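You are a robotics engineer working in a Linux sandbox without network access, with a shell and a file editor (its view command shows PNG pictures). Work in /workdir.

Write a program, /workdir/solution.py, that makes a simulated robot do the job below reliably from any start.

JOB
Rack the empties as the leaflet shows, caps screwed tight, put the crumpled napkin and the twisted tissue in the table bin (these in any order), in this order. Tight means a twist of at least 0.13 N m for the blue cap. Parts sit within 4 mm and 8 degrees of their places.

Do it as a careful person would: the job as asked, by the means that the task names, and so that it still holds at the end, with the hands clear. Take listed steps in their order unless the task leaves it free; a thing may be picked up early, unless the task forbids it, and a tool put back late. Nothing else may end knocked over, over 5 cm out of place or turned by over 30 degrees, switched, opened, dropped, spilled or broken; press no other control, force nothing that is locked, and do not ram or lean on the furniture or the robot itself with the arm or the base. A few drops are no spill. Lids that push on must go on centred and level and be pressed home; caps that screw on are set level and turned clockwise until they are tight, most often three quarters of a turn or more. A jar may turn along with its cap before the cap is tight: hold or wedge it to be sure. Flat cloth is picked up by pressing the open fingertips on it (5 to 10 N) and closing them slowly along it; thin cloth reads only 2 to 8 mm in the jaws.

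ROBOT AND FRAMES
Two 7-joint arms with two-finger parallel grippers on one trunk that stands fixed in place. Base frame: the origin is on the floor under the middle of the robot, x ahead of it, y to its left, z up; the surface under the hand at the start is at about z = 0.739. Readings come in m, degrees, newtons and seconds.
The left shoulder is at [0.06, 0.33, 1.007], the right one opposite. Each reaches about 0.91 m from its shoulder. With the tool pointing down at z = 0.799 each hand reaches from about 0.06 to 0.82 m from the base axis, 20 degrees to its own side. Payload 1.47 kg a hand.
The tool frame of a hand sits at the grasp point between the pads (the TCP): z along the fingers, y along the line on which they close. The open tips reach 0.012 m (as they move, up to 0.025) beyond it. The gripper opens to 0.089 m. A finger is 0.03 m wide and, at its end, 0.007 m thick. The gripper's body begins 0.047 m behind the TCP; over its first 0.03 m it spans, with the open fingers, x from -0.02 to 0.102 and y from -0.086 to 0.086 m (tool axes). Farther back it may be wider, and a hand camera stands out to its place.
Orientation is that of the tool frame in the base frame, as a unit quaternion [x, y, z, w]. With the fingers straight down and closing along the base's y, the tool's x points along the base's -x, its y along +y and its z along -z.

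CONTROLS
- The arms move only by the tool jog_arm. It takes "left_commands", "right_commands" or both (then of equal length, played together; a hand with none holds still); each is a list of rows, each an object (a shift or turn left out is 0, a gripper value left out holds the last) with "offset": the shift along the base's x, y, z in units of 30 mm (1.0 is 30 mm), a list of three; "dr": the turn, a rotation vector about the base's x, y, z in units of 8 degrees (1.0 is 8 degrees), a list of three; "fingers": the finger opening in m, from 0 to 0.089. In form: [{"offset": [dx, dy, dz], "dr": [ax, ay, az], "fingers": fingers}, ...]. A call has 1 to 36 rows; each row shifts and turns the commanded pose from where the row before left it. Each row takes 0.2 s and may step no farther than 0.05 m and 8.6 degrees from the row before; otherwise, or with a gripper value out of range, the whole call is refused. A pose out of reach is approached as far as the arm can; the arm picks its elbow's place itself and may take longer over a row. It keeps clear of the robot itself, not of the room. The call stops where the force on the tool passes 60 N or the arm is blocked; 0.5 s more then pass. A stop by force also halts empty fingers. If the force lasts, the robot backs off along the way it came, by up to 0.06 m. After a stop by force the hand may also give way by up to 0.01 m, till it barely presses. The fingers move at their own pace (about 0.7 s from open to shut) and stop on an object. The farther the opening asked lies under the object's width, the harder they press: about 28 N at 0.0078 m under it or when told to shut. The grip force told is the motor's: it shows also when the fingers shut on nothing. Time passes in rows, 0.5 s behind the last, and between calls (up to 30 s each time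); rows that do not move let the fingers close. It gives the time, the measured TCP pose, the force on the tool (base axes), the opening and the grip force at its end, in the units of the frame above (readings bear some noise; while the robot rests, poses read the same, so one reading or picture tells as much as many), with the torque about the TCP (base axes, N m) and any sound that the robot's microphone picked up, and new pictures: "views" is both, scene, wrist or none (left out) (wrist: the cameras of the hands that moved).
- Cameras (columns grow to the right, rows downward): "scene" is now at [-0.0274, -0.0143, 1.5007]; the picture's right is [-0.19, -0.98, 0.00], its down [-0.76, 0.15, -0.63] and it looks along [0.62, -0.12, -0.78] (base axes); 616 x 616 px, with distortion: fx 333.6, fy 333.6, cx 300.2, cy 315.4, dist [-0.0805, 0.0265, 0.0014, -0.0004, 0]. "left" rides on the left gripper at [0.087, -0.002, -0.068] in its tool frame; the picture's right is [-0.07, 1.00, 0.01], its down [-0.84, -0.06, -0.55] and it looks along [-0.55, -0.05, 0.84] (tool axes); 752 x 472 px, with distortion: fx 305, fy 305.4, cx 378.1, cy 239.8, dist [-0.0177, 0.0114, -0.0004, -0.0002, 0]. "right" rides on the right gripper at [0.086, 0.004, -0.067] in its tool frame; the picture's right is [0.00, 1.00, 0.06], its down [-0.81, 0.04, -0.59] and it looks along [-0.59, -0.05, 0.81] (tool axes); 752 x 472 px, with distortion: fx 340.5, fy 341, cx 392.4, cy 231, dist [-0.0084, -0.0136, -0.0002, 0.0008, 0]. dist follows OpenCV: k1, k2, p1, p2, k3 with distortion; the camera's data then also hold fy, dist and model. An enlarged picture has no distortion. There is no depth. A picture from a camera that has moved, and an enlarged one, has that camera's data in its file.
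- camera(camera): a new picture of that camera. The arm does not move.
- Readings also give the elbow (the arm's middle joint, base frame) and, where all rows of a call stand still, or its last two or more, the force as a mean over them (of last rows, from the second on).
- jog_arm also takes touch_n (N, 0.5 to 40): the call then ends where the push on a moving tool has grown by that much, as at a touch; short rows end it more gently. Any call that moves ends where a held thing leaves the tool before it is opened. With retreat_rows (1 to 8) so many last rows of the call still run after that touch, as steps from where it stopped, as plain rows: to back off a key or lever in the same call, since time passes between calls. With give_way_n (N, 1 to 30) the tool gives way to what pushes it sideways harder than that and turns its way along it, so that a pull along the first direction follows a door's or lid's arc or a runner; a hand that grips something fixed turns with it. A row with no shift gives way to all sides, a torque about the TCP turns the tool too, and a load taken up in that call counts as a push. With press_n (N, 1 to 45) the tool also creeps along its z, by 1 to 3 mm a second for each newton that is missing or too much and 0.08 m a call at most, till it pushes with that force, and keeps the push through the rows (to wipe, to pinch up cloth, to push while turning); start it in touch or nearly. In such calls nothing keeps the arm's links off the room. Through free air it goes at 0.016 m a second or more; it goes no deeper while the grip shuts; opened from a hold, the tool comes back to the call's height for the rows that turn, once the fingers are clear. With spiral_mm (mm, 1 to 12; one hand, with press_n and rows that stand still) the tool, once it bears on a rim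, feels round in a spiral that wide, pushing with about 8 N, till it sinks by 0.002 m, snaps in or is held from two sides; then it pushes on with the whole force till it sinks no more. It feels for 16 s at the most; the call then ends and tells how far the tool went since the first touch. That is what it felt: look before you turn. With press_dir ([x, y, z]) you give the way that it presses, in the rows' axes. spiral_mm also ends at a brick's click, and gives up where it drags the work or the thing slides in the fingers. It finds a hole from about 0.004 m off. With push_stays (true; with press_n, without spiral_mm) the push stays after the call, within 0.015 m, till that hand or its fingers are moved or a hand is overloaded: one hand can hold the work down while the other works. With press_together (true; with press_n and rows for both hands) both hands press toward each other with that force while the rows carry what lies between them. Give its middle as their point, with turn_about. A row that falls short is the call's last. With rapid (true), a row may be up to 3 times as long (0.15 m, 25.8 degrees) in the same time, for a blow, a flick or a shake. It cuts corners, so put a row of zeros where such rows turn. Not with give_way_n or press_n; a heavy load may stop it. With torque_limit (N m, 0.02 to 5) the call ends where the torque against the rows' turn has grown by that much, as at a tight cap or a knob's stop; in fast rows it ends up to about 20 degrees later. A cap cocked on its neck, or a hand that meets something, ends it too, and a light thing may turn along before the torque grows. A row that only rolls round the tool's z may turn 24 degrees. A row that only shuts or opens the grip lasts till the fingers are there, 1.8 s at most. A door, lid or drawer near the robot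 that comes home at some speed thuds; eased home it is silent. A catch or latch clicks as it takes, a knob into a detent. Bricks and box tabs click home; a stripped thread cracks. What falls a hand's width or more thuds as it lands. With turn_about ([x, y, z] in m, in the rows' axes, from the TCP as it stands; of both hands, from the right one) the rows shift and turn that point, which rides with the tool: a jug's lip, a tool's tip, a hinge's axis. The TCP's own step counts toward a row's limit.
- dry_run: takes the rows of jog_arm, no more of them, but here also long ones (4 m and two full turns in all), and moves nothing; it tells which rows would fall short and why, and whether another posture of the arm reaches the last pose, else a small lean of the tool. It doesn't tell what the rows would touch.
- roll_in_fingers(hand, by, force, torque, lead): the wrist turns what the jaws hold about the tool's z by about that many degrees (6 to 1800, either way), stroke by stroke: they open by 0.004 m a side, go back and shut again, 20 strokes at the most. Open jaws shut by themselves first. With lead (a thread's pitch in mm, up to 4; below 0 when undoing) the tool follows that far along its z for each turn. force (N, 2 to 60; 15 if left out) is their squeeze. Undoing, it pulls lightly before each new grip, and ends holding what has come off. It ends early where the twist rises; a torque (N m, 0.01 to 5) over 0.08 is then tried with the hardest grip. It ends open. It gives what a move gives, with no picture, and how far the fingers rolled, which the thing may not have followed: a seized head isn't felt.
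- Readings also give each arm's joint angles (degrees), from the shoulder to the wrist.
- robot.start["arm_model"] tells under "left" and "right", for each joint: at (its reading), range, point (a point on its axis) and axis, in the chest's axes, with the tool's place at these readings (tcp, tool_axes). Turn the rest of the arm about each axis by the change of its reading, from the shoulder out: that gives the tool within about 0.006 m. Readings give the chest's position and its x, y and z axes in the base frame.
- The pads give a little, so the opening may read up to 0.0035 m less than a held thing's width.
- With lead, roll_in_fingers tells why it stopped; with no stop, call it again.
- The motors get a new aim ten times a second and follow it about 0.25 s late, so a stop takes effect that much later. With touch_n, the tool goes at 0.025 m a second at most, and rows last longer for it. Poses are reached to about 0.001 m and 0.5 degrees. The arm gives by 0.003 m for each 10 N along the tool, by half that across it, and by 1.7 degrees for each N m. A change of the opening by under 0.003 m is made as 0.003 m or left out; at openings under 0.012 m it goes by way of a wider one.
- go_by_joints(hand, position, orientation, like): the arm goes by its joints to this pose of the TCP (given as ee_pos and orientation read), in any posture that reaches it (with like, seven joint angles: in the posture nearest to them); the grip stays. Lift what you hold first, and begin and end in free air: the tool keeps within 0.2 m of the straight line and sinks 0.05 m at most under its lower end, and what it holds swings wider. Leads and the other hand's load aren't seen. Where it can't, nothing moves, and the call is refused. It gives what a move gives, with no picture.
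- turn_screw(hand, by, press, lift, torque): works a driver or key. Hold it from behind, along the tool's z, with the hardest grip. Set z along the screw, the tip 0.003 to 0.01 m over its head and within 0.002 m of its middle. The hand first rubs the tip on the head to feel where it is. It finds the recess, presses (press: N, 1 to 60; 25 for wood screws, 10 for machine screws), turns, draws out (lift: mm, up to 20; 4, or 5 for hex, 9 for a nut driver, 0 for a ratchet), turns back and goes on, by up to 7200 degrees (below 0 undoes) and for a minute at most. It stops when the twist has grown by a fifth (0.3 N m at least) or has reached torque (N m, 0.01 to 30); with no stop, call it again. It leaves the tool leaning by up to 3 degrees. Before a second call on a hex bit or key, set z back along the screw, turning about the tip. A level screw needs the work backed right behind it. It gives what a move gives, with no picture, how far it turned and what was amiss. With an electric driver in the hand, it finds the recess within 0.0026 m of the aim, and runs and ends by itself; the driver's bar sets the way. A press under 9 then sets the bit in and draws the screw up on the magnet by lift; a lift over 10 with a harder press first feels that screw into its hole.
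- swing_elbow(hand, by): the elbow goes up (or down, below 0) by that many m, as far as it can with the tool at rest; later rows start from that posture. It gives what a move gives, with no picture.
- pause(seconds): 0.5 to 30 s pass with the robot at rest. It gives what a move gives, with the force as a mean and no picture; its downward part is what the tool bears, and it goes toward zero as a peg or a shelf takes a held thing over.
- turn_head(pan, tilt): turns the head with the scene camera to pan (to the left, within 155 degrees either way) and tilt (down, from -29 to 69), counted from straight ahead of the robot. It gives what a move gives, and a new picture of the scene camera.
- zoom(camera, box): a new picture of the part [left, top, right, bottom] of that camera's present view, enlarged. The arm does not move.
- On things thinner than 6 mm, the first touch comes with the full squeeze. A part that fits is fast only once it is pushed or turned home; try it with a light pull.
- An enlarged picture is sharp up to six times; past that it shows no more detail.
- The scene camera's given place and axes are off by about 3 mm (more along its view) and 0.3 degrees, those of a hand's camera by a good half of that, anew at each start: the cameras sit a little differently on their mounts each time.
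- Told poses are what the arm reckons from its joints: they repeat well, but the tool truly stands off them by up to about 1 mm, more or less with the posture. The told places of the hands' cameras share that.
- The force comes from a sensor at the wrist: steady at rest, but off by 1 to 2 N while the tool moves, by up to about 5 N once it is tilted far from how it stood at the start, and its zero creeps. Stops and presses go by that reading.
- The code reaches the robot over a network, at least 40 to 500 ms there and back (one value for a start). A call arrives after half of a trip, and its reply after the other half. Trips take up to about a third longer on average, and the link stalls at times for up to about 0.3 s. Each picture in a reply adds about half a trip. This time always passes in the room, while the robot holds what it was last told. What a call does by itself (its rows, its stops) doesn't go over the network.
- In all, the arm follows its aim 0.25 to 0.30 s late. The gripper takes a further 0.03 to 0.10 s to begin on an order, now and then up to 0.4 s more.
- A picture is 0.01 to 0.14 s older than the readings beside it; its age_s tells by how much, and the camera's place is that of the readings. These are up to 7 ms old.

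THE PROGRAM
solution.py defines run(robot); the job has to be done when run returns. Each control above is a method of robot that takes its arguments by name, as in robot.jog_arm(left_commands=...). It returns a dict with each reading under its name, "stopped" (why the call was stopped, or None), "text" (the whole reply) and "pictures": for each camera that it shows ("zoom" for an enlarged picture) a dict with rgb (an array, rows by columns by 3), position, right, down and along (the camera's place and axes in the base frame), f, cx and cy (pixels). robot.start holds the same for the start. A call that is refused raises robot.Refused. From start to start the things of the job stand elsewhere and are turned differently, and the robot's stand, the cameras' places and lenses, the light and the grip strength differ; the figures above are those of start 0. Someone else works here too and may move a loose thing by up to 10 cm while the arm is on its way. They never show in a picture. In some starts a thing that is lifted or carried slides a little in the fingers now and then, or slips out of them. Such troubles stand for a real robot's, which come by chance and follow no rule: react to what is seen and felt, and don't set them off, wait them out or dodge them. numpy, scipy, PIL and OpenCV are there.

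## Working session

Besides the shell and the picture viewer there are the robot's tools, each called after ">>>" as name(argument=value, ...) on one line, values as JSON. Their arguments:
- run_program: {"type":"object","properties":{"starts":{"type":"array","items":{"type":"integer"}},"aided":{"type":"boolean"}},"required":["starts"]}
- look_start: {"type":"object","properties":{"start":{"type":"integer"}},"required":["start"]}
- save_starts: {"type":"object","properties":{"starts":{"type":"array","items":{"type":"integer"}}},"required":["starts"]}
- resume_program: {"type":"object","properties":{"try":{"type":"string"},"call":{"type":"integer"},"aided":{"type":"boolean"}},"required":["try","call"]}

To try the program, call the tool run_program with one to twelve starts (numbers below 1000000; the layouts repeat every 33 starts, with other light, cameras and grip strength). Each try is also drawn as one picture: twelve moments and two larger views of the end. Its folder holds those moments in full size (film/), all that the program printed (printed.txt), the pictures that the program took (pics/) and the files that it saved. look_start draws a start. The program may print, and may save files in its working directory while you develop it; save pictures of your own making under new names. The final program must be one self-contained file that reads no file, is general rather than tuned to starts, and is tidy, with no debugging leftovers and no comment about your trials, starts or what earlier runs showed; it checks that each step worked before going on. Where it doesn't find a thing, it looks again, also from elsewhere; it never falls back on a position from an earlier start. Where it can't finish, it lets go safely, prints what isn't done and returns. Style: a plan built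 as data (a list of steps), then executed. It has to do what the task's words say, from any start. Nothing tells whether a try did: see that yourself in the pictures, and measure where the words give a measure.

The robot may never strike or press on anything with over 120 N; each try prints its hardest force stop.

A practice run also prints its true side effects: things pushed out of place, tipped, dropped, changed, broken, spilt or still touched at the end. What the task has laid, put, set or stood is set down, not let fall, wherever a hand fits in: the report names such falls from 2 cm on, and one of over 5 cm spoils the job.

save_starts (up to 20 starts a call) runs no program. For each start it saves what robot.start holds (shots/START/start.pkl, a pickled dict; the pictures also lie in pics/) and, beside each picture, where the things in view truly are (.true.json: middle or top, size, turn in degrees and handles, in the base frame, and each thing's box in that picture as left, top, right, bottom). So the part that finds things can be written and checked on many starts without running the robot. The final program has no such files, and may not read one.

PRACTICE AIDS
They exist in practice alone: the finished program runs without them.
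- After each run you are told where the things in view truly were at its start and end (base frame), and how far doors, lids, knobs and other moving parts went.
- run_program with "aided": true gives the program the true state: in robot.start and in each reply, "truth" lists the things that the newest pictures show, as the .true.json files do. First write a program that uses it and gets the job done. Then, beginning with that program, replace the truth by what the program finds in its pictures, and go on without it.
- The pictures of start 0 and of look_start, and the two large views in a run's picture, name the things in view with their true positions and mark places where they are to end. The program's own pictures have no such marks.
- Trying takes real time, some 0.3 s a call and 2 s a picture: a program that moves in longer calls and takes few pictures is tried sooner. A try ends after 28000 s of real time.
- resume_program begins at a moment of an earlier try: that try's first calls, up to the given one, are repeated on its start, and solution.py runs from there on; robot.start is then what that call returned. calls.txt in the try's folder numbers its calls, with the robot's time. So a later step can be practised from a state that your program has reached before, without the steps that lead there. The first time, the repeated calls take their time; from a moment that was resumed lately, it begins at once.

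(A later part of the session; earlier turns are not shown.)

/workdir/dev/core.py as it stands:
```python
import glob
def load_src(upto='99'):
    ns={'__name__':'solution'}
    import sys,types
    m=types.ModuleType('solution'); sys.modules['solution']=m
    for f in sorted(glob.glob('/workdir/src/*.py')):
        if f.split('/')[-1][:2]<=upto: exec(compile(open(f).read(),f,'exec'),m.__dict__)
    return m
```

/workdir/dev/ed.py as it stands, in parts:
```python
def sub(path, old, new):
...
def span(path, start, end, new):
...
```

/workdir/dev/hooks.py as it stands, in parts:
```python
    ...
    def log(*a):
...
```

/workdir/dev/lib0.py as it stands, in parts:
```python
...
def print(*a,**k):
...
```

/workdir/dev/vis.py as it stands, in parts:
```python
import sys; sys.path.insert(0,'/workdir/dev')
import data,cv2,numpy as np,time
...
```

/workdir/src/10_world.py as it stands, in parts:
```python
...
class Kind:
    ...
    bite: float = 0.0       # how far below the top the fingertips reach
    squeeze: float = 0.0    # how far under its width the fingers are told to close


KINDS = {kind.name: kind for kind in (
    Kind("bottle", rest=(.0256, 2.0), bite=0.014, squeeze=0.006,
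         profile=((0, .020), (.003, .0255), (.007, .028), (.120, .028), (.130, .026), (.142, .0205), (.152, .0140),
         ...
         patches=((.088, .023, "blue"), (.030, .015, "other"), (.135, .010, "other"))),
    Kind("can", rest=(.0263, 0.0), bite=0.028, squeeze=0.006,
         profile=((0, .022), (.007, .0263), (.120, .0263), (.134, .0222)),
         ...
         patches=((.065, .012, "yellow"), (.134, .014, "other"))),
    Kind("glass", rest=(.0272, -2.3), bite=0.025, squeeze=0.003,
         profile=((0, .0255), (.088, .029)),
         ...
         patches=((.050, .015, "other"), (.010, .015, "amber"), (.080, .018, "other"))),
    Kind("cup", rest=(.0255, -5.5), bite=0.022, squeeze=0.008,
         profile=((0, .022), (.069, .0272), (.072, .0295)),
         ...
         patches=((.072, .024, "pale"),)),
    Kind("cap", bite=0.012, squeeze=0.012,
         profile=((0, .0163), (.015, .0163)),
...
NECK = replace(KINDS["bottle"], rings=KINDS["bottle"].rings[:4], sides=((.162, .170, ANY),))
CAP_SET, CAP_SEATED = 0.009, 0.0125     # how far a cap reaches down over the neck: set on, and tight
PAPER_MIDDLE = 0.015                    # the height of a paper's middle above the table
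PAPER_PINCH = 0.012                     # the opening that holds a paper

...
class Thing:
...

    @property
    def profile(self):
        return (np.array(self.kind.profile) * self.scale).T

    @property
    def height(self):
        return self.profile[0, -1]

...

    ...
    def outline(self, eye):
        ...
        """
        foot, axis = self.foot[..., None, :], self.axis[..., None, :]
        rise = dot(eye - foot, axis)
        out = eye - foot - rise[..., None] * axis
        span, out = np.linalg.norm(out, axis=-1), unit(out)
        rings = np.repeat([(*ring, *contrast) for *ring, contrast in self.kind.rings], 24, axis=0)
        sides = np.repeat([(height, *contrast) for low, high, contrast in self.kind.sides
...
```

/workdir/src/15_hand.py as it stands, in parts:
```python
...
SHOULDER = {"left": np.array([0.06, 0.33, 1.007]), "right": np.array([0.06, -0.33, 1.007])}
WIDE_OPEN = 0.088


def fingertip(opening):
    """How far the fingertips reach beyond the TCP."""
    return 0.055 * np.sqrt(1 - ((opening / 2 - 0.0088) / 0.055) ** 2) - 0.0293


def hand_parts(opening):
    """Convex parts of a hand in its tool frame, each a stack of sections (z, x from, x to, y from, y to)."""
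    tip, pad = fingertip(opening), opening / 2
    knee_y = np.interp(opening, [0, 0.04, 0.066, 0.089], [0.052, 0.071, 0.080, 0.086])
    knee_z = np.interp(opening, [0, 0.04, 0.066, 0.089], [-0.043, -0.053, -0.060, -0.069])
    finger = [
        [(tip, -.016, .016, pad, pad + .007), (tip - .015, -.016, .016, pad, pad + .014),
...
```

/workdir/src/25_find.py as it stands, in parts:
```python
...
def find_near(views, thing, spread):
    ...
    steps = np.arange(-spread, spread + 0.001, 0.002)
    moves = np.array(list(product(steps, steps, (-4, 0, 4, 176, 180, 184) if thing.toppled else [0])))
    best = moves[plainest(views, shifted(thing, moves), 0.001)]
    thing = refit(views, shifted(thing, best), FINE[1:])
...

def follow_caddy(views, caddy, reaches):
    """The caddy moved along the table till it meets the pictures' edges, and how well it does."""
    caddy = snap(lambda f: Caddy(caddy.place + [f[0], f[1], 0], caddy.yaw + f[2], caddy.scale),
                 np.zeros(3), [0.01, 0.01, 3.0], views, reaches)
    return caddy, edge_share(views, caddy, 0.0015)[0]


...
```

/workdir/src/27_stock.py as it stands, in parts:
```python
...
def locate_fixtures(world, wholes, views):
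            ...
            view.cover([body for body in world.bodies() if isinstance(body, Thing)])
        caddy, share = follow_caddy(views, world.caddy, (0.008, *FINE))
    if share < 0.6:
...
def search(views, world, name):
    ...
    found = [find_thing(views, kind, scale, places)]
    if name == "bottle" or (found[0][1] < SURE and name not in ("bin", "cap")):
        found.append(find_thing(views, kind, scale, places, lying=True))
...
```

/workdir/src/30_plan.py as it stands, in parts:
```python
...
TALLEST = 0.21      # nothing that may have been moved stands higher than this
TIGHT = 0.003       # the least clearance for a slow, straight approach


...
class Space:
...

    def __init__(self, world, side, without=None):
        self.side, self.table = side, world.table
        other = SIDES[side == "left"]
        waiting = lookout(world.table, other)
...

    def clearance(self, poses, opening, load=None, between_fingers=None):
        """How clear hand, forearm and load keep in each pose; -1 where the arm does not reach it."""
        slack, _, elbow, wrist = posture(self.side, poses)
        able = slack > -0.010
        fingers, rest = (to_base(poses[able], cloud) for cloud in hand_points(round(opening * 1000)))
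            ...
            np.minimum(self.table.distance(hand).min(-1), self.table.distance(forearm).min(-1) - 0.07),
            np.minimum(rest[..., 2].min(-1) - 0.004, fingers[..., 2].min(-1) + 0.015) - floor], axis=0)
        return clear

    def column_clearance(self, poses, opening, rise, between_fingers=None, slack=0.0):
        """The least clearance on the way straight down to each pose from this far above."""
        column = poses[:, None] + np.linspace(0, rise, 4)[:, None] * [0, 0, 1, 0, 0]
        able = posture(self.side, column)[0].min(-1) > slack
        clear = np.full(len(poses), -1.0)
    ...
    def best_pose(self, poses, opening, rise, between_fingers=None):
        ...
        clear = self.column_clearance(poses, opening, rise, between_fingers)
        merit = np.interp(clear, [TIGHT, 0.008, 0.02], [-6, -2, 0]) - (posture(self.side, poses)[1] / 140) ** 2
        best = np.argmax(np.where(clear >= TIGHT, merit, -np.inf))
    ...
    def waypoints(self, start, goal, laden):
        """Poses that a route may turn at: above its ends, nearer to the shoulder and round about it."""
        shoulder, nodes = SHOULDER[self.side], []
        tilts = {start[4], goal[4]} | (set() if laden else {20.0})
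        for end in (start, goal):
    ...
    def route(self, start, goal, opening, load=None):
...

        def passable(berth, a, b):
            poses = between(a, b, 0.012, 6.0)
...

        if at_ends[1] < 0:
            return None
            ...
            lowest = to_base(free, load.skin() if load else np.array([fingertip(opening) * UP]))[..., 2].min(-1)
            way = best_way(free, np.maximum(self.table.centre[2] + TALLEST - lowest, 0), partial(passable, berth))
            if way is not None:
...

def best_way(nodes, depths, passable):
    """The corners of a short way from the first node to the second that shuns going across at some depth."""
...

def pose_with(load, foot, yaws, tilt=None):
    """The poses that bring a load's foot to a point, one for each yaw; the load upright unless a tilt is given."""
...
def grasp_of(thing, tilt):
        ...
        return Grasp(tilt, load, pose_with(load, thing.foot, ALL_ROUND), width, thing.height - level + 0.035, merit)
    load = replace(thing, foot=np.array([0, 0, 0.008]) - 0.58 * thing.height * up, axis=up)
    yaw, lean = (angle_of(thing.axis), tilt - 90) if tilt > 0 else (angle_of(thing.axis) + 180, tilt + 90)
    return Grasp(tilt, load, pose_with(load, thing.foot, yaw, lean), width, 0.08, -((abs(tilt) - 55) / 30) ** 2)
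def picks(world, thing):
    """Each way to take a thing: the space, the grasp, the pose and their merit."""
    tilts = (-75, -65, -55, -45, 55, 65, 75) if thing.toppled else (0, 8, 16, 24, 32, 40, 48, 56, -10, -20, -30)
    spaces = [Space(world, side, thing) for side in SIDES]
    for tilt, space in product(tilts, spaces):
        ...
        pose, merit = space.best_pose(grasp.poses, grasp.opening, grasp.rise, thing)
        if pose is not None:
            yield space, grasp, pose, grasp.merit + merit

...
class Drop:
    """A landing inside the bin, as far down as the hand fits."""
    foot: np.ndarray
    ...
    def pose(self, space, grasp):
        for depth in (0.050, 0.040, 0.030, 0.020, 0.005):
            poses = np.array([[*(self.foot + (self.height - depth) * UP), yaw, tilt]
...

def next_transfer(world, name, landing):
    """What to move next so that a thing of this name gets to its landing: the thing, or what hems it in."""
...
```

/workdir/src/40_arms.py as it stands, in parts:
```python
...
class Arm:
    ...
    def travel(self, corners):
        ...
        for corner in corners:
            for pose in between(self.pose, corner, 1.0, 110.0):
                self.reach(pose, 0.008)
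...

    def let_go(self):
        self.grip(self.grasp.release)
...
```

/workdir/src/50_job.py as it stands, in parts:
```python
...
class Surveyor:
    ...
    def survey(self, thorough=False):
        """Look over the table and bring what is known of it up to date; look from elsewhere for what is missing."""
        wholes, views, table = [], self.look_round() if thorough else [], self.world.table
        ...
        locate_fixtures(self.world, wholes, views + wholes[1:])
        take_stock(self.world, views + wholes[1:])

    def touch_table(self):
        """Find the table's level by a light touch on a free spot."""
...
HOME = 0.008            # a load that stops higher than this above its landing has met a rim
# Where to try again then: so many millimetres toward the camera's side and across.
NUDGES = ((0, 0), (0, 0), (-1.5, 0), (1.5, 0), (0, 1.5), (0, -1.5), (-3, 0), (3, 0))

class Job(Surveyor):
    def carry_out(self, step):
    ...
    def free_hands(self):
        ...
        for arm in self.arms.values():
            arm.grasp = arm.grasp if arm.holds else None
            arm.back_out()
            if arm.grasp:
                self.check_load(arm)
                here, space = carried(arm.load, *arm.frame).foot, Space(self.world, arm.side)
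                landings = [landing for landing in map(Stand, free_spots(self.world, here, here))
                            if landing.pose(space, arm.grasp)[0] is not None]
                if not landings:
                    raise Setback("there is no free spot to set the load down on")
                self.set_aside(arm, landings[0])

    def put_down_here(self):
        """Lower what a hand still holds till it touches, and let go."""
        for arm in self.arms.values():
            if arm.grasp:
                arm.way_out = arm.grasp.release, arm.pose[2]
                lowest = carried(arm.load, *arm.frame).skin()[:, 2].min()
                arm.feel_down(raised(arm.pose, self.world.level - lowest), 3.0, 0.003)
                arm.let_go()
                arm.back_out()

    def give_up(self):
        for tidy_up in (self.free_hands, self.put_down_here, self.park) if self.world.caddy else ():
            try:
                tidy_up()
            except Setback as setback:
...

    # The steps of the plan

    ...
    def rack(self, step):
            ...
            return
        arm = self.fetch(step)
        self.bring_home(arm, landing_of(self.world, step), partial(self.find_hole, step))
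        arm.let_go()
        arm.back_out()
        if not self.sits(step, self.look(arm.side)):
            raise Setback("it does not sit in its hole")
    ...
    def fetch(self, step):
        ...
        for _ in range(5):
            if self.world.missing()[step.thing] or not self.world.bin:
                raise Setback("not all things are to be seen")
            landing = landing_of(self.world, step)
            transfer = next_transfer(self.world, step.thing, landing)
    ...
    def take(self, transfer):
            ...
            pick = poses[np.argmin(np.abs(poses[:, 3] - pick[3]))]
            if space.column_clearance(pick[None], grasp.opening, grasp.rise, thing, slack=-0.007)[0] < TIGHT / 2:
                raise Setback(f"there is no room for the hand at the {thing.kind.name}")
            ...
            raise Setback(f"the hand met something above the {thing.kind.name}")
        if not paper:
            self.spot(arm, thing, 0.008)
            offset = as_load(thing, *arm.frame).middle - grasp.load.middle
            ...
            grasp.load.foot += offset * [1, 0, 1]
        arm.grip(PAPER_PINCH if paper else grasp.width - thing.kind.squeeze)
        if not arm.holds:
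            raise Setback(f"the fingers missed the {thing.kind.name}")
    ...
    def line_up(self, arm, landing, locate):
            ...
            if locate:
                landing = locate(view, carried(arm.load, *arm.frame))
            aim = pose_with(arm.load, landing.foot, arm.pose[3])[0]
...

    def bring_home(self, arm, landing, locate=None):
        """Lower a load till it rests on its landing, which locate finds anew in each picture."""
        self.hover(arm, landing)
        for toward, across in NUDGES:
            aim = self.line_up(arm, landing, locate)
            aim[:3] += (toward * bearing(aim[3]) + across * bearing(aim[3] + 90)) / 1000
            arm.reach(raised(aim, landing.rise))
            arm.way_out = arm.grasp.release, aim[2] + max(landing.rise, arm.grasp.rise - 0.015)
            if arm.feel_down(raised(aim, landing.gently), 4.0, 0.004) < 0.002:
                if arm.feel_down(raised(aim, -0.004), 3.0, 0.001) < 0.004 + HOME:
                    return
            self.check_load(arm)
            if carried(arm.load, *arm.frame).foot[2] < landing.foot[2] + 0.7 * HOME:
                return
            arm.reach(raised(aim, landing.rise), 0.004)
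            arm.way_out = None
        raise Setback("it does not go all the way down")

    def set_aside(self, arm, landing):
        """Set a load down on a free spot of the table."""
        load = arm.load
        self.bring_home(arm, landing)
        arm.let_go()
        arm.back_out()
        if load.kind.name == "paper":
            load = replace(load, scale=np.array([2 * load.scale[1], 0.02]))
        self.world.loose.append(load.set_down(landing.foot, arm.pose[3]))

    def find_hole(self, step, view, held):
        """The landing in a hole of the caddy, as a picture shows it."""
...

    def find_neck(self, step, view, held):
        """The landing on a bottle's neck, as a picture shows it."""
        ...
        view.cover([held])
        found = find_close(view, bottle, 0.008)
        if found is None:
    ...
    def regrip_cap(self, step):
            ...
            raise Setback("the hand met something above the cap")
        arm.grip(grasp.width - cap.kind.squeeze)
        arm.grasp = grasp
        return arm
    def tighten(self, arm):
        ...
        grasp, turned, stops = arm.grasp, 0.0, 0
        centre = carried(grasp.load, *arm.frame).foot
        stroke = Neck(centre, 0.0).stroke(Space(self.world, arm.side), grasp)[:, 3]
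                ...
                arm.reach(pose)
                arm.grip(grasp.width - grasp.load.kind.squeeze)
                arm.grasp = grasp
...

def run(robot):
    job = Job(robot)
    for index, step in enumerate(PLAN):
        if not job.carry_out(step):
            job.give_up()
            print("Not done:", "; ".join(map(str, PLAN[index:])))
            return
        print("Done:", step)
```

View /workdir/out/a.png

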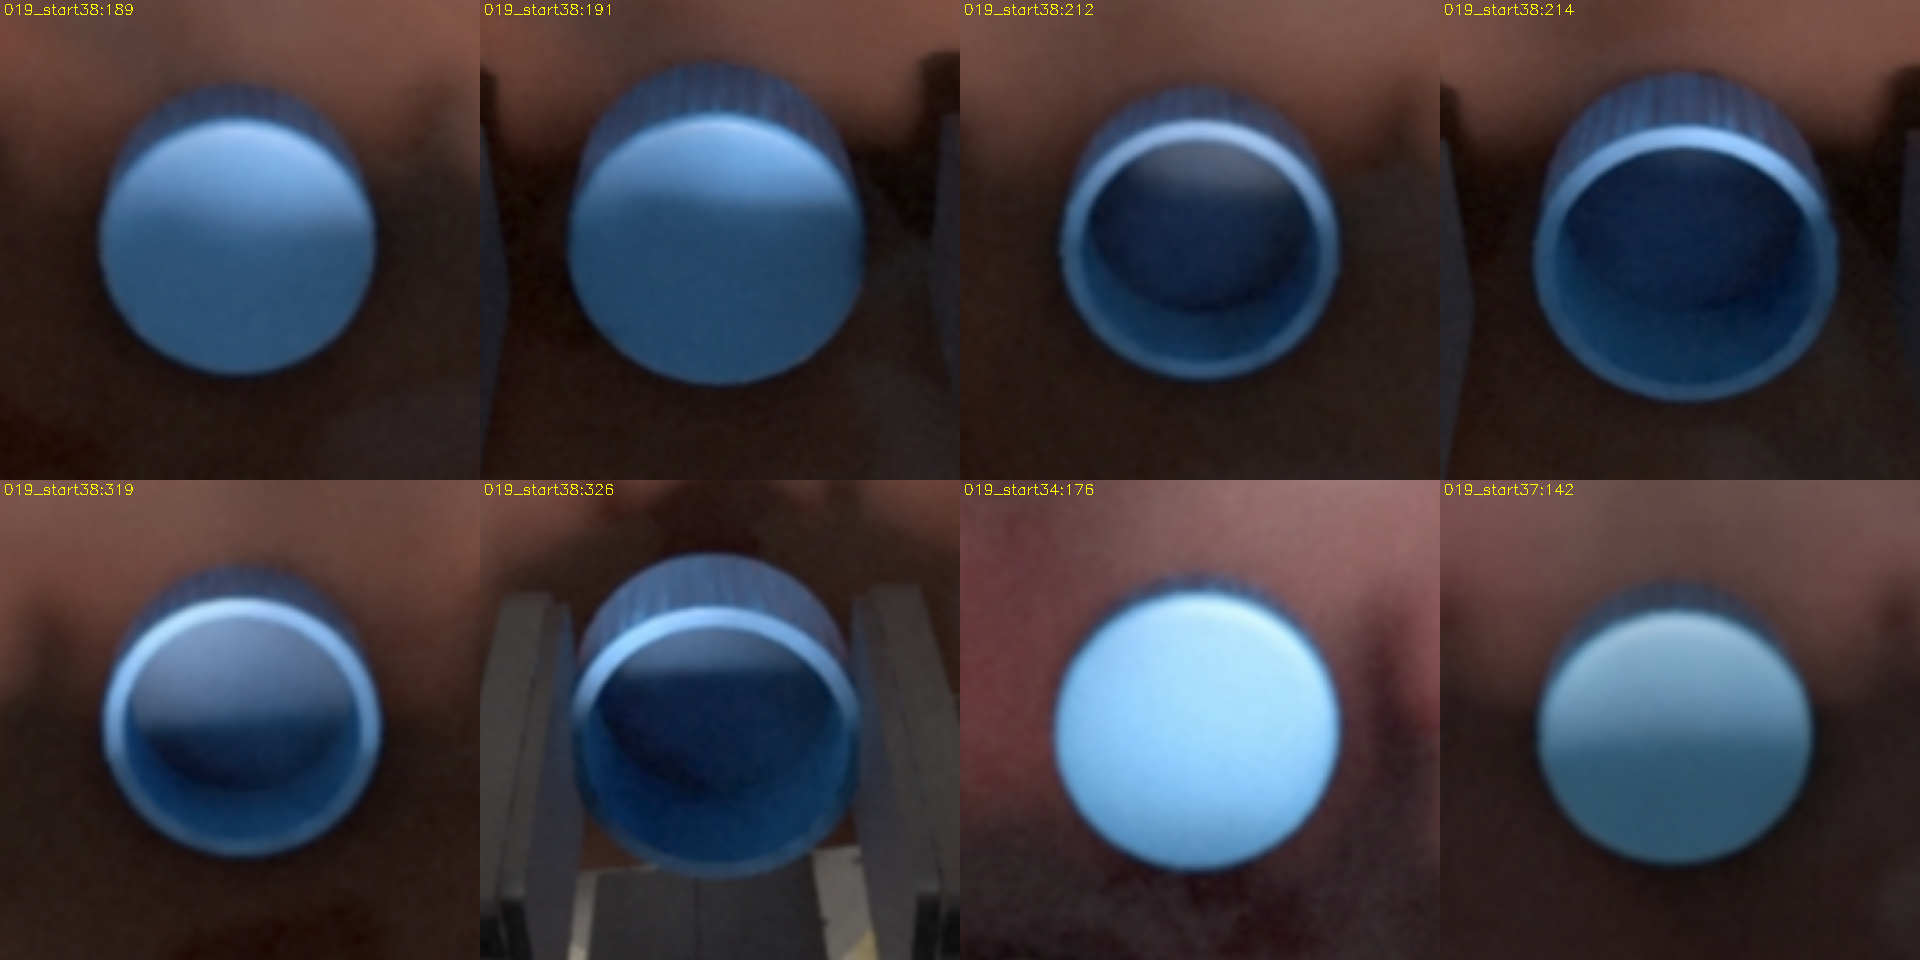

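```bash
cd /workdir/dev && cat ed.py && cat > /tmp/e.py <<'E'
import sys; sys.path.insert(0,'/workdir/dev')
from ed import *
H='src/15_hand.py'
sub(H,'''def fingertip(opening):
    """How far the fingertips reach beyond the TCP."""
    return 0.055 * np.sqrt(1 - ((opening / 2 - 0.0088) / 0.055) ** 2) - 0.0293
''','''def splay(opening):
    """The angle, in radians, of the links that carry the fingers."""
    return np.arcsin((opening / 2 - 0.0088) / FINGER_LINK)


def fingertip(opening):
    """How far the fingertips reach beyond the TCP."""
    return FINGER_LINK * np.cos(splay(opening)) - 0.0293
''')
sub(H,'WIDE_OPEN = 0.088\n','WIDE_OPEN = 0.088\nFINGER_LINK = 0.055\n')
sub(H,'''    tip, pad = fingertip(opening), opening / 2
    knee_y = np.interp(opening, [0, 0.04, 0.066, 0.089], [0.052, 0.071, 0.080, 0.086])
    knee_z = np.interp(opening, [0, 0.04, 0.066, 0.089], [-0.043, -0.053, -0.060, -0.069])
''','''    tip, pad, knee = fingertip(opening), opening / 2, splay(opening) + 0.47
    knee_y, knee_z = FINGER_LINK * np.sin(knee) + 0.036, FINGER_LINK * np.cos(knee) - 0.089
''')
W='src/10_world.py'
sub(W,'''    squeeze: float = 0.0    # how far under its width the fingers are told to close
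''','''    squeeze: float = 0.0    # how far under its width the fingers are first told to close
    force: float = 0.0      # the least grip that holds it, in newtons; a hard grip crushes thin walls
''')
sub(W,'bite=0.014, squeeze=0.006,','bite=0.014, squeeze=0.0037, force=5.0,')
sub(W,'bite=0.028, squeeze=0.006,','bite=0.028, squeeze=0.0018, force=3.5,')
sub(W,'bite=0.025, squeeze=0.003,','bite=0.025, squeeze=0.003, force=10.0,')
sub(W,'bite=0.022, squeeze=0.008,','bite=0.022, squeeze=0.007, force=2.0,')
sub(W,'Kind("cap", bite=0.012, squeeze=0.012,','Kind("cap", rest=(.0163, 0.0), bite=0.012, squeeze=0.012, force=10.0,')
sub(W,'CAP_SET, CAP_SEATED = 0.009, 0.0125     # how far a cap reaches down over the neck: set on, and tight\nPAPER_MIDDLE = 0.015                    # the height of a paper\'s middle above the table\nPAPER_PINCH = 0.012                     # the opening that holds a paper',
'CAP_SEATED = 0.0125     # how far a tight cap reaches down over the neck\nPAPER_MIDDLE = 0.015    # the height of a paper\'s middle above the table\nPAPER_PINCH = 0.012     # the opening that holds a paper')
sub(W,'''        foot, axis = self.foot[..., None, :], self.axis[..., None, :]
        rise =''','''        foot, axis = self.foot[..., None, :], self.axis[..., None, :]
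        if self.kind.name == "cap":     # its outline is the same from both ends
            away = dot(eye - foot, axis)[..., None] < self.height / 2
            foot, axis = foot + away * self.height * axis, np.where(away, -axis, axis)
        rise =''')
F='src/25_find.py'
sub(F,'''    moves = np.array(list(product(steps, steps, (-4, 0, 4, 176, 180, 184) if thing.toppled else [0])))
''','''    turns = range(-90, 90, 10) if thing.kind.name == "cap" else (-4, 0, 4, 176, 180, 184)
    moves = np.array(list(product(steps, steps, turns if thing.toppled else [0])))
''')
sub(F,'''def follow_caddy(''','''def is_mouth_up(view, cap):
    """Whether a cap shows a bright rim round a darker inside."""
    spokes = cap.radius(0) * bearing(ALL_ROUND)
    rim, inside = (view.log[..., 1][view.cells(view.project(cap.at(cap.height) + np.multiply.outer(parts, spokes)))[0]]
                   for parts in ((0.86, 0.92, 0.98), (0.6, 0.7)))
    return np.median(rim.max(0) - inside.mean(0)) > 0.2


def follow_caddy(''')
sub(F,'''    """The caddy moved along the table till it meets the pictures' edges, and how well it does."""''','''    """The caddy moved along the table till it meets the pictures' edges, and how well the part that is seen does."""''')
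sub(F,'''    return caddy, edge_share(views, caddy, 0.0015)[0]
''','''    share, seen = edge_share(views, caddy, 0.0015)
    return caddy, share + 0.05 / (seen + 0.1)
''')
K='src/27_stock.py'
sub(K,'''    if name == "bottle" or (found[0][1] < SURE and name not in ("bin", "cap")):''','''    if name != "bin" and (name == "bottle" or found[0][1] < SURE or world.done):''')
P='src/30_plan.py'
sub(P,'TIGHT = 0.003       # the least clearance for a slow, straight approach\n','TIGHT = 0.0015      # the least clearance for a slow, straight approach\nSPARE = 0.0015      # kept in hand while planning, so that a plan holds when things sit a little differently\n')
sub(P,'''    def __init__(self, world, side, without=None):
        self.side, self.table = side, world.table
''','''    def __init__(self, world, side, without=None, spare=0.0):
        self.side, self.table, self.spare = side, world.table, spare
''')
sub(P,'able = slack > -0.010','able = slack > 3 * self.spare - 0.010')
sub(P,'''+ 0.015) - floor], axis=0)
        return clear
''','''+ 0.015) - floor], axis=0)
        return clear - self.spare
''')
sub(P,'between_fingers=None, slack=0.0):','between_fingers=None):')
sub(P,'[0].min(-1) > slack','[0].min(-1) > 4 * self.spare - 0.006')
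sub(P,'np.interp(clear, [TIGHT, 0.008, 0.02], [-6, -2, 0])','np.interp(clear, [TIGHT, 0.007, 0.018], [-6, -2, 0])')
sub(P,'''        shoulder, nodes = SHOULDER[self.side], []
''','''        shoulder, nodes = SHOULDER[self.side], [] if laden else [lookout(self.table, self.side)]
''')
span(P,'        def passable(berth, a, b):','        if at_ends[1] < 0:','''        def snag(berth, a, b):
            poses = between(a, b, 0.012, 6.0)
            away = np.linalg.norm((poses[:, None] - ends) * [1, 1, 1, 0.001, 0.001], axis=-1)
            needed = np.where(away < 0.1, at_ends - 0.002 + 0.12 * away, berth).min(-1, initial=berth)
            for first in range(min(len(poses), 3)):
                lacking = needed[first::3] - self.clearance(poses[first::3], opening, load)
                if lacking.max() > 0:
                    return poses[first::3][np.argmax(lacking)]
            return None

''')
sub(P,'partial(passable, berth)','partial(snag, berth)')
span(P,'def best_way(','def pose_with(','''def best_way(nodes, depths, snag):
    """The corners of a short way from the first node to the second that shuns going across at some depth.

    Legs are tried as they come up: snag tells where one is blocked. Legs that pass near a snag are tried last.
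    """
    legs = (nodes[:, None] - nodes) * [1, 1, 1, 0.002, 0.002]
    across = np.linalg.norm(legs * [1, 1, 0, 1, 1], axis=-1)
    cost = 0.05 + np.linalg.norm(legs, axis=-1) + 12 * across * (depths[:, None] + depths)
    passed = set()
    for _ in range(400):
        before, path = dijkstra(cost, indices=1, return_predecessors=True)[1], [0]
        if before[0] < 0:
            break
        while path[-1] != 1:
            path.append(before[path[-1]])
        for leg in zip(path, path[1:]):
            if leg not in passed and (pose := snag(*nodes[list(leg)])) is not None:
                cost[leg] = cost[leg[::-1]] = np.inf
                sights = unit((nodes - pose) * [1, 1, 1, 0.0003, 0.001])
                cost += 0.3 * (sights @ sights.T < -0.9)
                break
            passed.add(leg)
        else:
            return nodes[path[1:]]
    return None


''')
sub(P,'spaces = [Space(world, side, thing) for side in SIDES]','spaces = [Space(world, side, thing, SPARE) for side in SIDES]')
sub(P,'''    load = replace(thing, foot=np.array([0, 0, 0.008]) - 0.58 * thing.height * up, axis=up)
''','''    grip = np.array([0, 0, fingertip(width) - (0.004 if thing.kind.name == "cap" else 0.014)])
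    load = replace(thing, foot=grip - 0.58 * thing.height * up, axis=up)
''')
sub(P,'(-75, -65, -55, -45, 55, 65, 75)','(-75, -65, -55, -45, -33, 45, 57, 65, 75)')
sub(P,'''    """A landing inside the bin, as far down as the hand fits."""''','''    """A landing inside the bin, as far down as the hand fits with room to spare."""''')
sub(P,'(0.050, 0.040, 0.030, 0.020, 0.005)','(0.030, 0.020, 0.010, 0.0)')
sub(P,'''            if pose is not None:
                return pose, merit / 3 + 100 * (depth - 0.05)''','''            if merit > -2:
                return pose, merit / 3 + 100 * (depth - 0.03)''')
sub(P,'''def next_transfer(''','''def tipping_pose(cap, yaw, tilt, offset, height):
    """The pose that has a cap's middle this high above its spot, held at the fingers' very ends and this far off centre."""
    pivot = np.array([offset, 0, fingertip(2 * cap.radius(0)) - 0.002])
    return np.array([*(cap.at(height) - tool_axes(yaw, tilt) @ pivot), yaw, tilt])


def room_to_tip(world, side, grasp, origin):
    """A free spot where a hand can set down a cap and then tip it by quarter turns, and the yaw to do that at."""
    space = Space(world, side, spare=SPARE)
    for spot in free_spots(world, origin, origin):
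        cap = grasp.load.set_down(spot)
        yaws = angle_of(spot - SHOULDER[side]) + np.arange(-130.0, 131.0, 10.0)
        sweeps = [[tipping_pose(cap, yaw, tilt, -0.005, 0.012) for tilt in np.linspace(*TIPPING, 5)] for yaw in yaws]
        fit = space.column_clearance(np.vstack(sweeps), grasp.opening, 0.05).reshape(len(yaws), -1).min(1) > 0
        ease = np.where(fit, posture(side, np.array(sweeps))[0].min(1), -1)
        if fit.any() and Stand(spot).pose(space, grasp)[0] is not None:
            return spot, yaws[np.argmax(ease)]
    raise Setback("there is no room to turn the cap over")


def next_transfer(''')
sub(P,'''SPARE = 0.0015 ''','''TIPPING = (57, -31)     # the tilts between which a cap is tipped by a quarter turn
SPARE = 0.0015 ''')
A='src/40_arms.py'
sub(A,'between(self.pose, corner, 1.0, 110.0)','between(self.pose, corner, 0.18, 70.0)')
sub(A,'''    def let_go(self):''','''    def pinch(self, width, kind):
        """Close on a thing, each time a little farther, till it is held just firmly enough."""
        squeeze = kind.squeeze
        for _ in range(4):
            self.grip(width - squeeze)
            if self.read("finger_force") >= kind.force:
                return
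            squeeze += np.clip((1.3 * kind.force - self.read("finger_force")) / 3000, 0.0007, 0.002)
            self.grip(self.opening + 0.004)
        raise Setback(f"the fingers missed the {kind.name}")

    def let_go(self):''')
J='src/50_job.py'
span(J,'# Where to try again then','class Job(','''# Where to try next then, in millimetres toward the camera's side and across.
NUDGES = ((0, 0), (-2, 0), (2, 0), (-1, 1.7), (-1, -1.7), (1, 1.7), (1, -1.7), (-4, 0), (4, 0),
          (-3, 1.7), (-3, -1.7), (3, 1.7), (3, -1.7), (0, 3.5), (0, -3.5))


''')
sub(J,'''            arm = self.fetch(step)
            self.bring_home(arm, landing_of(self.world, step), partial(self.find_neck, step))''','''            arm = self.fetch(step)
            if is_mouth_up(self.check_load(arm), arm.held):
                self.turn_over(arm)
                raise Setback("the cap lay mouth up")
            self.bring_home(arm, landing_of(self.world, step), partial(self.find_neck, step))''')
sub(J,', thing, slack=-0.007)[0] < TIGHT / 2:',', thing)[0] < TIGHT:')
sub(J,'''        if not paper:
            self.spot(arm, thing, 0.008)''','''        if paper:
            arm.grip(PAPER_PINCH)
        else:
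            self.spot(arm, thing, 0.008)''')
sub(J,'''        arm.grip(PAPER_PINCH if paper else grasp.width - thing.kind.squeeze)
''','''            arm.pinch(grasp.width, thing.kind)
''')
sub(J,'landing = locate(view, carried(arm.load, *arm.frame))','landing = locate(arm, view)')
span(J,'    def bring_home(','    def set_aside(','''    def bring_home(self, arm, landing, locate=None):
        """Lower a load till it rests on its landing, which locate finds anew in each picture."""
        self.hover(arm, landing)
        for nudges in (NUDGES[:1], NUDGES[:7], NUDGES):
            aim = self.line_up(arm, landing, locate)
            arm.reach(raised(aim, landing.rise))
            arm.way_out = arm.grasp.release, aim[2] + max(landing.rise, arm.grasp.rise - 0.015)
            if self.feel_home(arm, aim, landing, nudges):
                return
            self.check_load(arm)
            if arm.held.foot[2] < landing.foot[2] + 0.7 * HOME:
                return
            arm.reach(raised(aim, landing.rise), 0.004)
            arm.way_out = None
        raise Setback("it does not go all the way down")

    def feel_home(self, arm, aim, landing, nudges):
        """Go down at each of these nudges from an aim in turn; returns whether the load went home at one."""
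        for index, (toward, across) in enumerate(nudges):
            pose = aim + [*(toward * bearing(aim[3]) + across * bearing(aim[3] + 90)) / 1000, 0, 0]
            if index:
                arm.move(raised(arm.pose, 0.005))
                arm.move(raised(pose, arm.pose[2] - pose[2]))
            if arm.feel_down(raised(pose, landing.gently), 3.0, 0.003) < 0.002:
                if arm.feel_down(raised(pose, -0.004), 2.5, 0.001) < 0.004 + HOME:
                    return True
        return False

''')
span(J,'    def find_hole(','        caddy, share = follow','''    def find_hole(self, step, arm, view):
        """The landing in a hole of the caddy, as a picture shows it."""
        view.cover([arm.held, *(body for body in self.world.bodies() if isinstance(body, Thing))])
''')
span(J,'    def find_neck(','        found = find_close(view, bottle','''    def turn_over(self, arm):
        """Set down a cap that is held mouth up; tip it onto its edge, and on onto its mouth."""
        grasp, (high, low) = arm.grasp, TIPPING
        spot, yaw = room_to_tip(self.world, arm.side, grasp, arm.held.foot)
        self.set_aside(arm, Stand(spot))
        cap = self.world.loose[-1]
        pose = partial(tipping_pose, cap, yaw)
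        self.go(arm, pose(high, 0, 0.055), grasp.opening)
        self.spot(arm, cap, 0.016)
        flat, on_edge = cap.height / 2, cap.radius(0)
        for offset, before, after in ((-0.010, flat, on_edge), (0.0, on_edge, flat + 0.003)):
            arm.way_out = grasp.opening, self.world.level + 0.08
            arm.reach(pose(high, offset, 0.03))
            arm.feel_down(pose(high, offset, before), 3.0, 0.003)
            arm.pinch(grasp.width, cap.kind)
            for tilt in TIPPING:
                arm.reach(pose(tilt, offset, 0.03))
            arm.feel_down(pose(low, offset, after), 3.0, 0.002)
            arm.grip(grasp.opening)
            arm.reach(pose(low, offset, 0.03), 0.002)
        arm.back_out()

    def find_neck(self, step, arm, view):
        """The landing on a bottle's neck, as a picture shows it. A tilted hand draws back to see past its cap."""
        bottle, above = replace(self.world.racked(replace(step, thing="bottle")), kind=NECK), arm.pose
        if above[4] > 12:
            arm.move(above - [*bearing(above[3]) * above[4] / 1000, 0, 0])
            view = self.look(arm.side)
        view.cover([arm.held])
        arm.reach(above, 0.002)
''')
sub(J,'''        arm.grip(grasp.width - cap.kind.squeeze)
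''','''        arm.pinch(grasp.width, cap.kind)
''')
sub(J,'arm.grip(grasp.width - grasp.load.kind.squeeze)','arm.pinch(grasp.width, grasp.load.kind)')
s=open('/workdir/'+J).read().replace('carried(arm.load, *arm.frame)','arm.held').replace('carried(grasp.load, *arm.frame)','arm.held'); open('/workdir/'+J,'w').write(s)
sub(A,'''    @property
    def holds(self):''','''    @property
    def held(self):
        """The load as it is placed in the room."""
        return carried(self.load, *self.frame)

    @property
    def holds(self):''')
sub(J,'''        self.check_load(arm)
        arm.let_go()
        arm.back_out()

    def look_it_over(self, _):
        """With the hands clear, see that all is as it should be."""
        self.survey()
''','''        grasp = arm.grasp
        arm.let_go()
        arm.grip(PAPER_PINCH)
        if arm.holds:
            arm.grasp = grasp
            raise Setback("the paper clings to the fingers")
        arm.way_out = PAPER_PINCH, arm.way_out[1]
        arm.back_out()
        self.spot(arm, world.bin, 0.012)

    def look_it_over(self, _):
        """With the hands clear, see that all is in the caddy and that no paper has missed the bin."""
        views, world = self.survey(), self.world
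        for thing in world.in_caddy():
            for view in views:
                view.cover_before(thing, [body for body in (world.bin, *world.in_caddy()) if gap(body.foot, thing.foot) > 0.02])
            share, seen = edge_share(views, thing, 0.002)
            if seen > 0.7 and share < 0.4:
                raise Setback(f"a {thing.kind.name} is not in its place")
        if stray := search(views, world, "paper"):
            world.loose.append(stray)
        if world.loose:
            self.throw_away(Step("throw_away", "paper"))
            raise Setback("a paper was still on the table")
''')
sub(J,'''        take_stock(self.world, views + wholes[1:])
''','''        take_stock(self.world, views + wholes[1:])
        return views + wholes[1:]
''')
sub(J,'''"""Look over the table and bring what is known of it up to date; look from elsewhere for what is missing."""''','''"""Look over the table and bring what is known of it up to date; returns the pictures."""''')
sub(J,'''            if self.world.missing()[step.thing] or not self.world.bin:
                raise Setback("not all things are to be seen")
            landing''','''            if not self.world.bin or all(thing.kind.name != step.thing for thing in self.world.loose):
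                raise Setback("not all things are to be seen")
            landing''')
span(J,'    def give_up(self):','    # The steps of the plan','''    def wind_up(self):
        """If the job is not finished, let go safely and tell what is left."""
        if left := [step for step in PLAN if step not in self.world.done]:
            for tidy_up in (self.free_hands, self.put_down_here, self.park) if self.world.caddy else ():
                try:
                    tidy_up()
                except Setback as setback:
                    print(setback)
            print("Not done:", "; ".join(map(str, left)))

''')
s=open('/workdir/'+J).read(); s=s[:s.index('def run(robot):')]+'''def run(robot):
    job = Job(robot)
    try:
        for step in PLAN:
            if not job.carry_out(step):
                break
            print("Done:", step)
    finally:
        job.wind_up()
'''; open('/workdir/'+J,'w').write(s)
E
python3 /tmp/e.py; cd ..; dev/build; cat dev/t_plan.py dev/all.sh; head -20 dev/vis.py
```

```text
def sub(path, old, new):
    path='/workdir/'+path; s=open(path).read(); assert s.count(old)==1,(path,s.count(old),old[:70]); open(path,'w').write(s.replace(old,new))
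def span(path, start, end, new):
    path='/workdir/'+path; s=open(path).read(); assert s.count(start)==1,(path,s.count(start),start[:70]); a=s.index(start); b=s.index(end,a+1) if end else len(s); open(path,'w').write(s[:a]+new+s[b:])
2055 solution.py
from vis import *
import pickle,os
from dataclasses import replace
def world(L):
    w=pickle.load(open(f'/workdir/out/w{L}.pkl','rb')); w.done=[]; w.__dict__.pop('racked',0)
    for t in w.loose+[w.bin]: t.kind=S.KINDS[t.kind.name]
    return w
if __name__=='__main__':
  for L in map(int,sys.argv[1:]):
    w=world(L); t0=time.time(); out=f'{L:2d}'
    def do(tr):
        w.loose.remove(tr.thing)
        return f'{tr.thing.kind.name[:2]}-{tr.side[0]}{tr.grasp.tilt:.0f}'
    for i,st in enumerate(S.PLAN):
        later=replace(w,loose=[],done=S.PLAN[:i])
        for th in [t for t in w.loose if t.kind.name==st.thing and not any(S.picks(later,t))]:
            tr=S.relay(w,th); out+=' early:'+(do(tr) if tr else 'FAIL')
            if tr: w.loose.append(th.set_down(tr.landing.foot))
    for st in S.PLAN:
        if not st.thing: continue
        landing=S.landing_of(w,st)
        out+=' '
        for _ in range(4):
            tr=S.next_transfer(w,st.thing,landing)
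            if tr is None: out+='FAIL'; break
            out+=do(tr)
            if st.thing=='cap' and tr.landing is landing: out+=f'/{10*len(landing.stroke(S.Space(w,tr.side),tr.grasp))-10}'
            if tr.landing is landing: break
            w.loose.append(tr.thing.set_down(tr.landing.foot)); out+='>'
        w.done.append(st)
    print(out,round(time.time()-t0),flush=True)
#!/bin/bash
cd /workdir/dev; export OMP_NUM_THREADS=1 OPENBLAS_NUM_THREADS=1
python3 $1 0 1 2 3 4 5 6 7 8 9 > /tmp/a 2>&1 & python3 $1 10 11 12 13 14 15 16 17 18 19 > /tmp/b 2>&1; wait; cat /tmp/a /tmp/b
import sys; sys.path.insert(0,'/workdir/dev')
import data,cv2,numpy as np,time
from scipy.spatial.transform import Rotation
from core import load_src
S=load_src()
np.set_printoptions(precision=4,suppress=True,linewidth=200)
def draw(v,bodies,gam=0.75):
    im=(255*(np.clip(np.exp(v.log)-6,0,255)/255)**gam).astype(np.uint8)[:,:,::-1].copy()
    for b in bodies:
        if getattr(b,'kind',None) is not None and not b.kind.rings:
            cv2.polylines(im,[cv2.convexHull(v.project(b.skin()).astype(np.int32))],True,(0,255,0),1); continue
        pts,d,_,f=b.outline(v.origin); px=v.project(pts); f=np.broadcast_to(f,len(px))
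        for p in px[f]:
            if 0<=p[0]<v.size[0] and 0<=p[1]<v.size[1]: im[int(p[1]+.5)%v.size[1],int(p[0]+.5)%v.size[0]]=(0,255,0)
    return im
def cams():
    return {'scene':S.Camera(np.array([.003,.003,.005,.005,.005,.005])),'left':S.Camera(np.array([.0017,.0017,.003,.003,.003,.003])),'right':S.Camera(np.array([.0017,.0017,.003,.003,.003,.003]))}
def views(r):
    C=cams(); out=[]
    link=type('L',(),{})(); link.readings=r['readings']
```

```bash
cd /workdir/dev && ./all.sh t_plan.py; cat > /tmp/a.py <<'E'
import sys,time; sys.path.insert(0,'/workdir/dev')
from rep import *
R=recs('019_start36'); x=R[277]; w=world(x); a=arms_of(x)['left']; load=T(x['loads']['left'])
sp=S.Space(w,'left'); g=S.grasp_of(S.Thing(S.KINDS['can'],np.array([.53,.319,w.level]),S.UP,load.scale),16.); g.load=load
L=S.landing_of(w,S.PLAN[6]); p,m=L.pose(sp,g); goal=S.raised(p,L.rise)
t=time.time(); print(sp.route(a.pose,goal,a.opening,load),time.time()-t)
def val(view,cap):
    spokes = cap.radius(0) * S.bearing(S.ALL_ROUND)
    rim, inside = (view.log[..., 1][view.cells(view.project(cap.at(cap.height) + np.multiply.outer(parts, spokes)))[0]] for parts in ((0.86, 0.92, 0.98), (0.6, 0.7)))
    return np.median(rim.max(0) - inside.mean(0))
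for r in range(34,40):
    R=recs(f'019_start{r}'); o=[]
    for n,x in R.items():
        l=x['loads'].get(x['cam'])
        if l and l[0]=='cap' and n<400: o.append(f"{val(view(x),S.carried(T(l),*arms_of(x)[x['cam']].frame)):.2f}")
    print(r,*o)
E
python3 /tmp/a.py; cat t_things.py
```

```text
 0 bo-r8 bo-r-65>bo-r0 ca-r8/130 ca-r0/290 ca-r0 gl-r8 gl-l16 cu-l32 pa-l0 pa-r0 13
 1 bo-r0 bo-r-55>bo-r0 ca-r0/280 ca-r16/270 ca-l32 gl-r0 gl-r0 cu-l8 pa-l16 pa-l-10 13
 2 bo-r8 bo-r-55>bo-r0 ca-l16/120 ca-r0/280 ca-r16 gl-r0 gl-l8 cu-r16 pa-l0 pa-r0 13
 3 bo-r16 bo-l-65>bo-l0 ca-l0/280 ca-l0/280 ca-l16 gl-r16 gl-r24 cu-r8 pa-l0 pa-l0 12
 4 bo-r16 bo-r-65>bo-r0 ca-r16/90 ca-r0/280 ca-r0 gl-r8 gl-l32 cu-r16 pa-l16 pa-l-20 11
 5 bo-r8 bo-l-65>bo-r16 ca-r16/150 ca-r16/110 ca-r16 gl-l16 gl-r8 cu-r8 pa-l0 pa-l0 12
 6 bo-r48 bo-l-55>bo-l16 ca-l16/130 ca-l8/100 ca-r8 gl-l8 gl-l0 cu-r16 pa-l0 pa-l0 13
 7 bo-r0 bo-l-55>bo-r0 ca-r0/280 ca-r16/270 ca-r0 gl-l-10 gl-r0 cu-r0 pa-l0 pa-l0 15
 8 bo-r16 bo-r-65>bo-r8 ca-l16/130 ca-r0/280 ca-r0 gl-l16 gl-r16 cu-r8 pa-l0 pa-l0 13
 9 bo-l0 bo-r75>bo-l8 ca-l0/280 ca-l16/130 ca-r32 gl-l8 gl-l8 cu-r32 pa-l0 pa-l8 13
10 early:ca-r8 bo-r0 bo-r-55>bo-r0 ca-r0/280 ca-r8/280 ca-r0 gl-r0 gl-l-10 cu-r16 pa-l16 pa-l32 16
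11 bo-l24 bo-r-55>bo-r16 ca-l24/70 ca-r16/90 ca-r24 gl-r16 gl-r0 cu-r16 pa-l0 pa-l0 13
12 bo-r16 ca-r0>bo-r-65>bo-r16 ca-l16/120 ca-r16/120 ca-r8 gl-r8 gl-l8 cu-r8 pa-l0 pa-l8 13
13 bo-r8 bo-r-65>bo-r0 ca-r0/280 ca-r-10/300 ca-r0 gl-r8 gl-r40 cu-r16 pa-r16 pa-l24>pa-r0 12
14 bo-r0 bo-r57>bo-r8 ca-r0/290 ca-r0/280 ca-r8 gl-l16 gl-r8 cu-r0 pa-r0 pa-l0>pa-r0 13
15 bo-r8 bo-r-65>bo-r0 ca-l0/280 ca-r0/280 ca-r0 gl-r8 gl-l0 cu-r8 pa-l8 pa-l-10 13
16 bo-r24 bo-r-65>bo-r8 ca-l8/120 ca-r16/130 ca-r0 gl-r8 gl-r16 cu-l8 pa-l0 pa-l0 16
17 bo-r16 bo-r-55>bo-r16 ca-r24/110 ca-r16/80 ca-l16>ca-r16 gl-r8 gl-r24 cu-r0 pa-l0 pa-l0 13
18 bo-r24 bo-r-55>bo-r8 ca-r24/80 ca-r16/120 ca-l40>ca-r0 gl-r8 gl-r8 cu-r0 pa-l0 pa-l24 13
19 bo-l24 bo-r57>bo-r0 ca-l0/280 ca-r0/280 ca-r0 gl-l0 gl-r16 cu-l0 pa-l8 pa-l-10 12
[[  0.5297   0.3186   1.1444  -0.0974  16.098 ]
 [  0.6111   0.0928   1.1444 -20.      16.    ]
 [  0.6438  -0.1145   0.9944 -20.      16.    ]
 [  0.734    0.0399   0.9944 -20.      16.    ]
 [  0.734    0.0399   0.9464 -20.      16.    ]] 0.40543580055236816
34 0.05 0.29 -0.26 -0.04 -0.08 -0.07 -0.05 0.32
35 -0.00 0.37 0.01 0.06
36 0.00 0.43 -0.02 0.17
37 0.05 0.06 0.13 0.03
38 -0.08 0.52 0.01 0.53 1.04 0.94 0.92 0.89 0.89 0.92 0.90 0.94 0.91 0.98 0.90 0.92 0.91 0.94 0.96 0.85 0.78 0.77 0.56 1.11 0.91 0.97 1.02 0.85 1.13 0.92 1.12 0.91 1.14 0.79 1.21 1.03 1.00 0.94 0.76 0.89 0.63
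39 0.07 0.40 0.12 0.02
from vis import *
from hooks import NAMES
from dataclasses import replace
for L in (map(int,sys.argv[1:]) if sys.argv[1:] else data.surveys()):
    r=data.load(L); t0=time.time(); C,V=views(r)
    w=S.World(S.find_table(V[0],0.739)); full=[V[0],V[4],V[6]]; use=V[1:]
    S.locate_fixtures(w,full,use); S.take_stock(w,use); out=f'{L:2d}'; t1=time.time()-t0
    for th in [w.bin]+w.loose:
        name=th.kind.name
        e,x=min([(np.hypot(*(th.middle[:2]-x['centre'][:2])),x) for x in r['T'] if x['name'] in NAMES[name]] or [(9,0)],key=lambda p:p[0])
        f=S.follow(use,w,th); out+="" if f else "LOST"; f=f or th
        out+=f'|{name[:3]} {S.match(use,f)*100 if name!="paper" else 0:2.0f} {e*1000:.0f}'
        if th.toppled: g=S.refit(use,S.shifted(f,np.array([0,0,180.])),S.FINE); out+=f' L{S.wrap(S.angle_of(th.axis)-x["yaw"]):.0f} flip {S.match(use,g)*100:.0f}'
    for v in V: v.cover(w.bodies())
    G=w.table.grid(0.004)[3:-3,3:-3].reshape(-1,3); G=G[np.minimum(*[np.linalg.norm((G-sh)[:,:2],axis=1) for sh in S.SHOULDER.values()])<0.96]
    out+=' ('+' '.join(f'{S.find_thing(use,S.KINDS[n],np.full(2,w.caddy.scale),G,ly)[1]*100:.0f}' for n,ly in(('glass',0),('glass',1),('cap',0),('can',0),('cup',0),('cup',1),('bottle',0),('bottle',1)))+')'
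    p=S.search(use,w,'paper')
    print(out,p and p.middle,dict(w.missing()) or '',round(t1),flush=True)
    cv2.imwrite(f'/workdir/out/t{L}.png',np.vstack([np.hstack([draw(v,w.bodies()+[p]*bool(p)) for v in V[1:4]]),np.pad(np.hstack([draw(V[i],w.bodies()+[p]*bool(p)) for i in (5,7)]),((0,0),(0,616*3-752*2),(0,0)))]))
```

```bash
cd /workdir/dev && sed -i 's/((0.86, 0.92, 0.98), (0.6, 0.7))/((0.9,), (0.7,))/; /^t=time/d' /tmp/a.py && python3 /tmp/a.py; cat > t_ly.py <<'E'
from vis import *
from dataclasses import replace
for L in map(int,sys.argv[1:]):
    if L%2: continue
    r=data.load(L); C,V=views(r)
    w=S.World(S.find_table(V[0],0.739)); full=[V[0],V[4],V[6]]; use=V[1:]
    S.locate_fixtures(w,full,use); S.take_stock(w,use); out=f'{L:2d}'
    G=w.table.grid(0.004)[3:-3,3:-3].reshape(-1,3)
    for th in w.loose:
        if th.kind.name in('paper','bottle'): continue
        for v in V: v.cover([b for b in w.bodies() if b is not th])
        out+=f' {th.kind.name} '+'/'.join(f'{S.find_thing(use,th.kind,th.scale,G,ly)[1]*100:.0f}' for ly in (0,1))
    print(out)
E
./all.sh t_ly.py
```

```text
34 0.00 -0.02 -0.32 -0.09 -0.14 -0.09 -0.05 0.02
35 -0.03 -0.05 -0.03 0.01
36 -0.04 0.03 -0.05 -0.02
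37 0.03 -0.02 -0.04 -0.00
38 -0.11 0.26 -0.00 0.30 0.63 0.74 0.63 0.67 0.47 0.68 0.64 0.66 0.64 0.50 0.68 0.65 0.51 0.50 0.40 0.58 0.55 0.20 0.50 0.67 0.67 0.66 0.72 0.63 0.60 0.68 0.59 0.59 0.47 0.46 0.36 0.54 0.72 0.60 0.55 0.48 0.27
39 0.01 -0.08 -0.00 -0.05
 0 cup 88/28 can 71/33 cap 99/62 cap 97/86 glass 82/41 glass 80/39
 2 cup 96/32 can 91/49 cap 98/70 cap 79/53 glass 53/38 glass 20/25
 4 cup 95/31 can 61/39 cap 104/64 cap 101/67 glass 77/39 glass 67/28
 6 cup 82/34 can 91/44 cap 101/55 cap 99/67 glass 74/19 glass 67/41
 8 cup 81/25 can 51/47 cap 96/73 cap 89/54 glass 76/50 glass 75/38
10 cup 104/29 can 65/33 cap 104/69 cap 99/61 glass 82/40 glass 73/36
12 cup 93/15 can 55/44 cap 94/63 cap 72/56 glass 73/35 glass 67/34
14 cup 90/37 can 75/42 cap 104/61 cap 99/53 glass 64/39 glass 68/39
16 cup 78/28 can 54/33 cap 103/60 cap 87/62 glass 68/35 glass 66/39
18 cup 95/30 can 98/48 cap 104/69 cap 81/39 glass 80/29 glass 81/31
```

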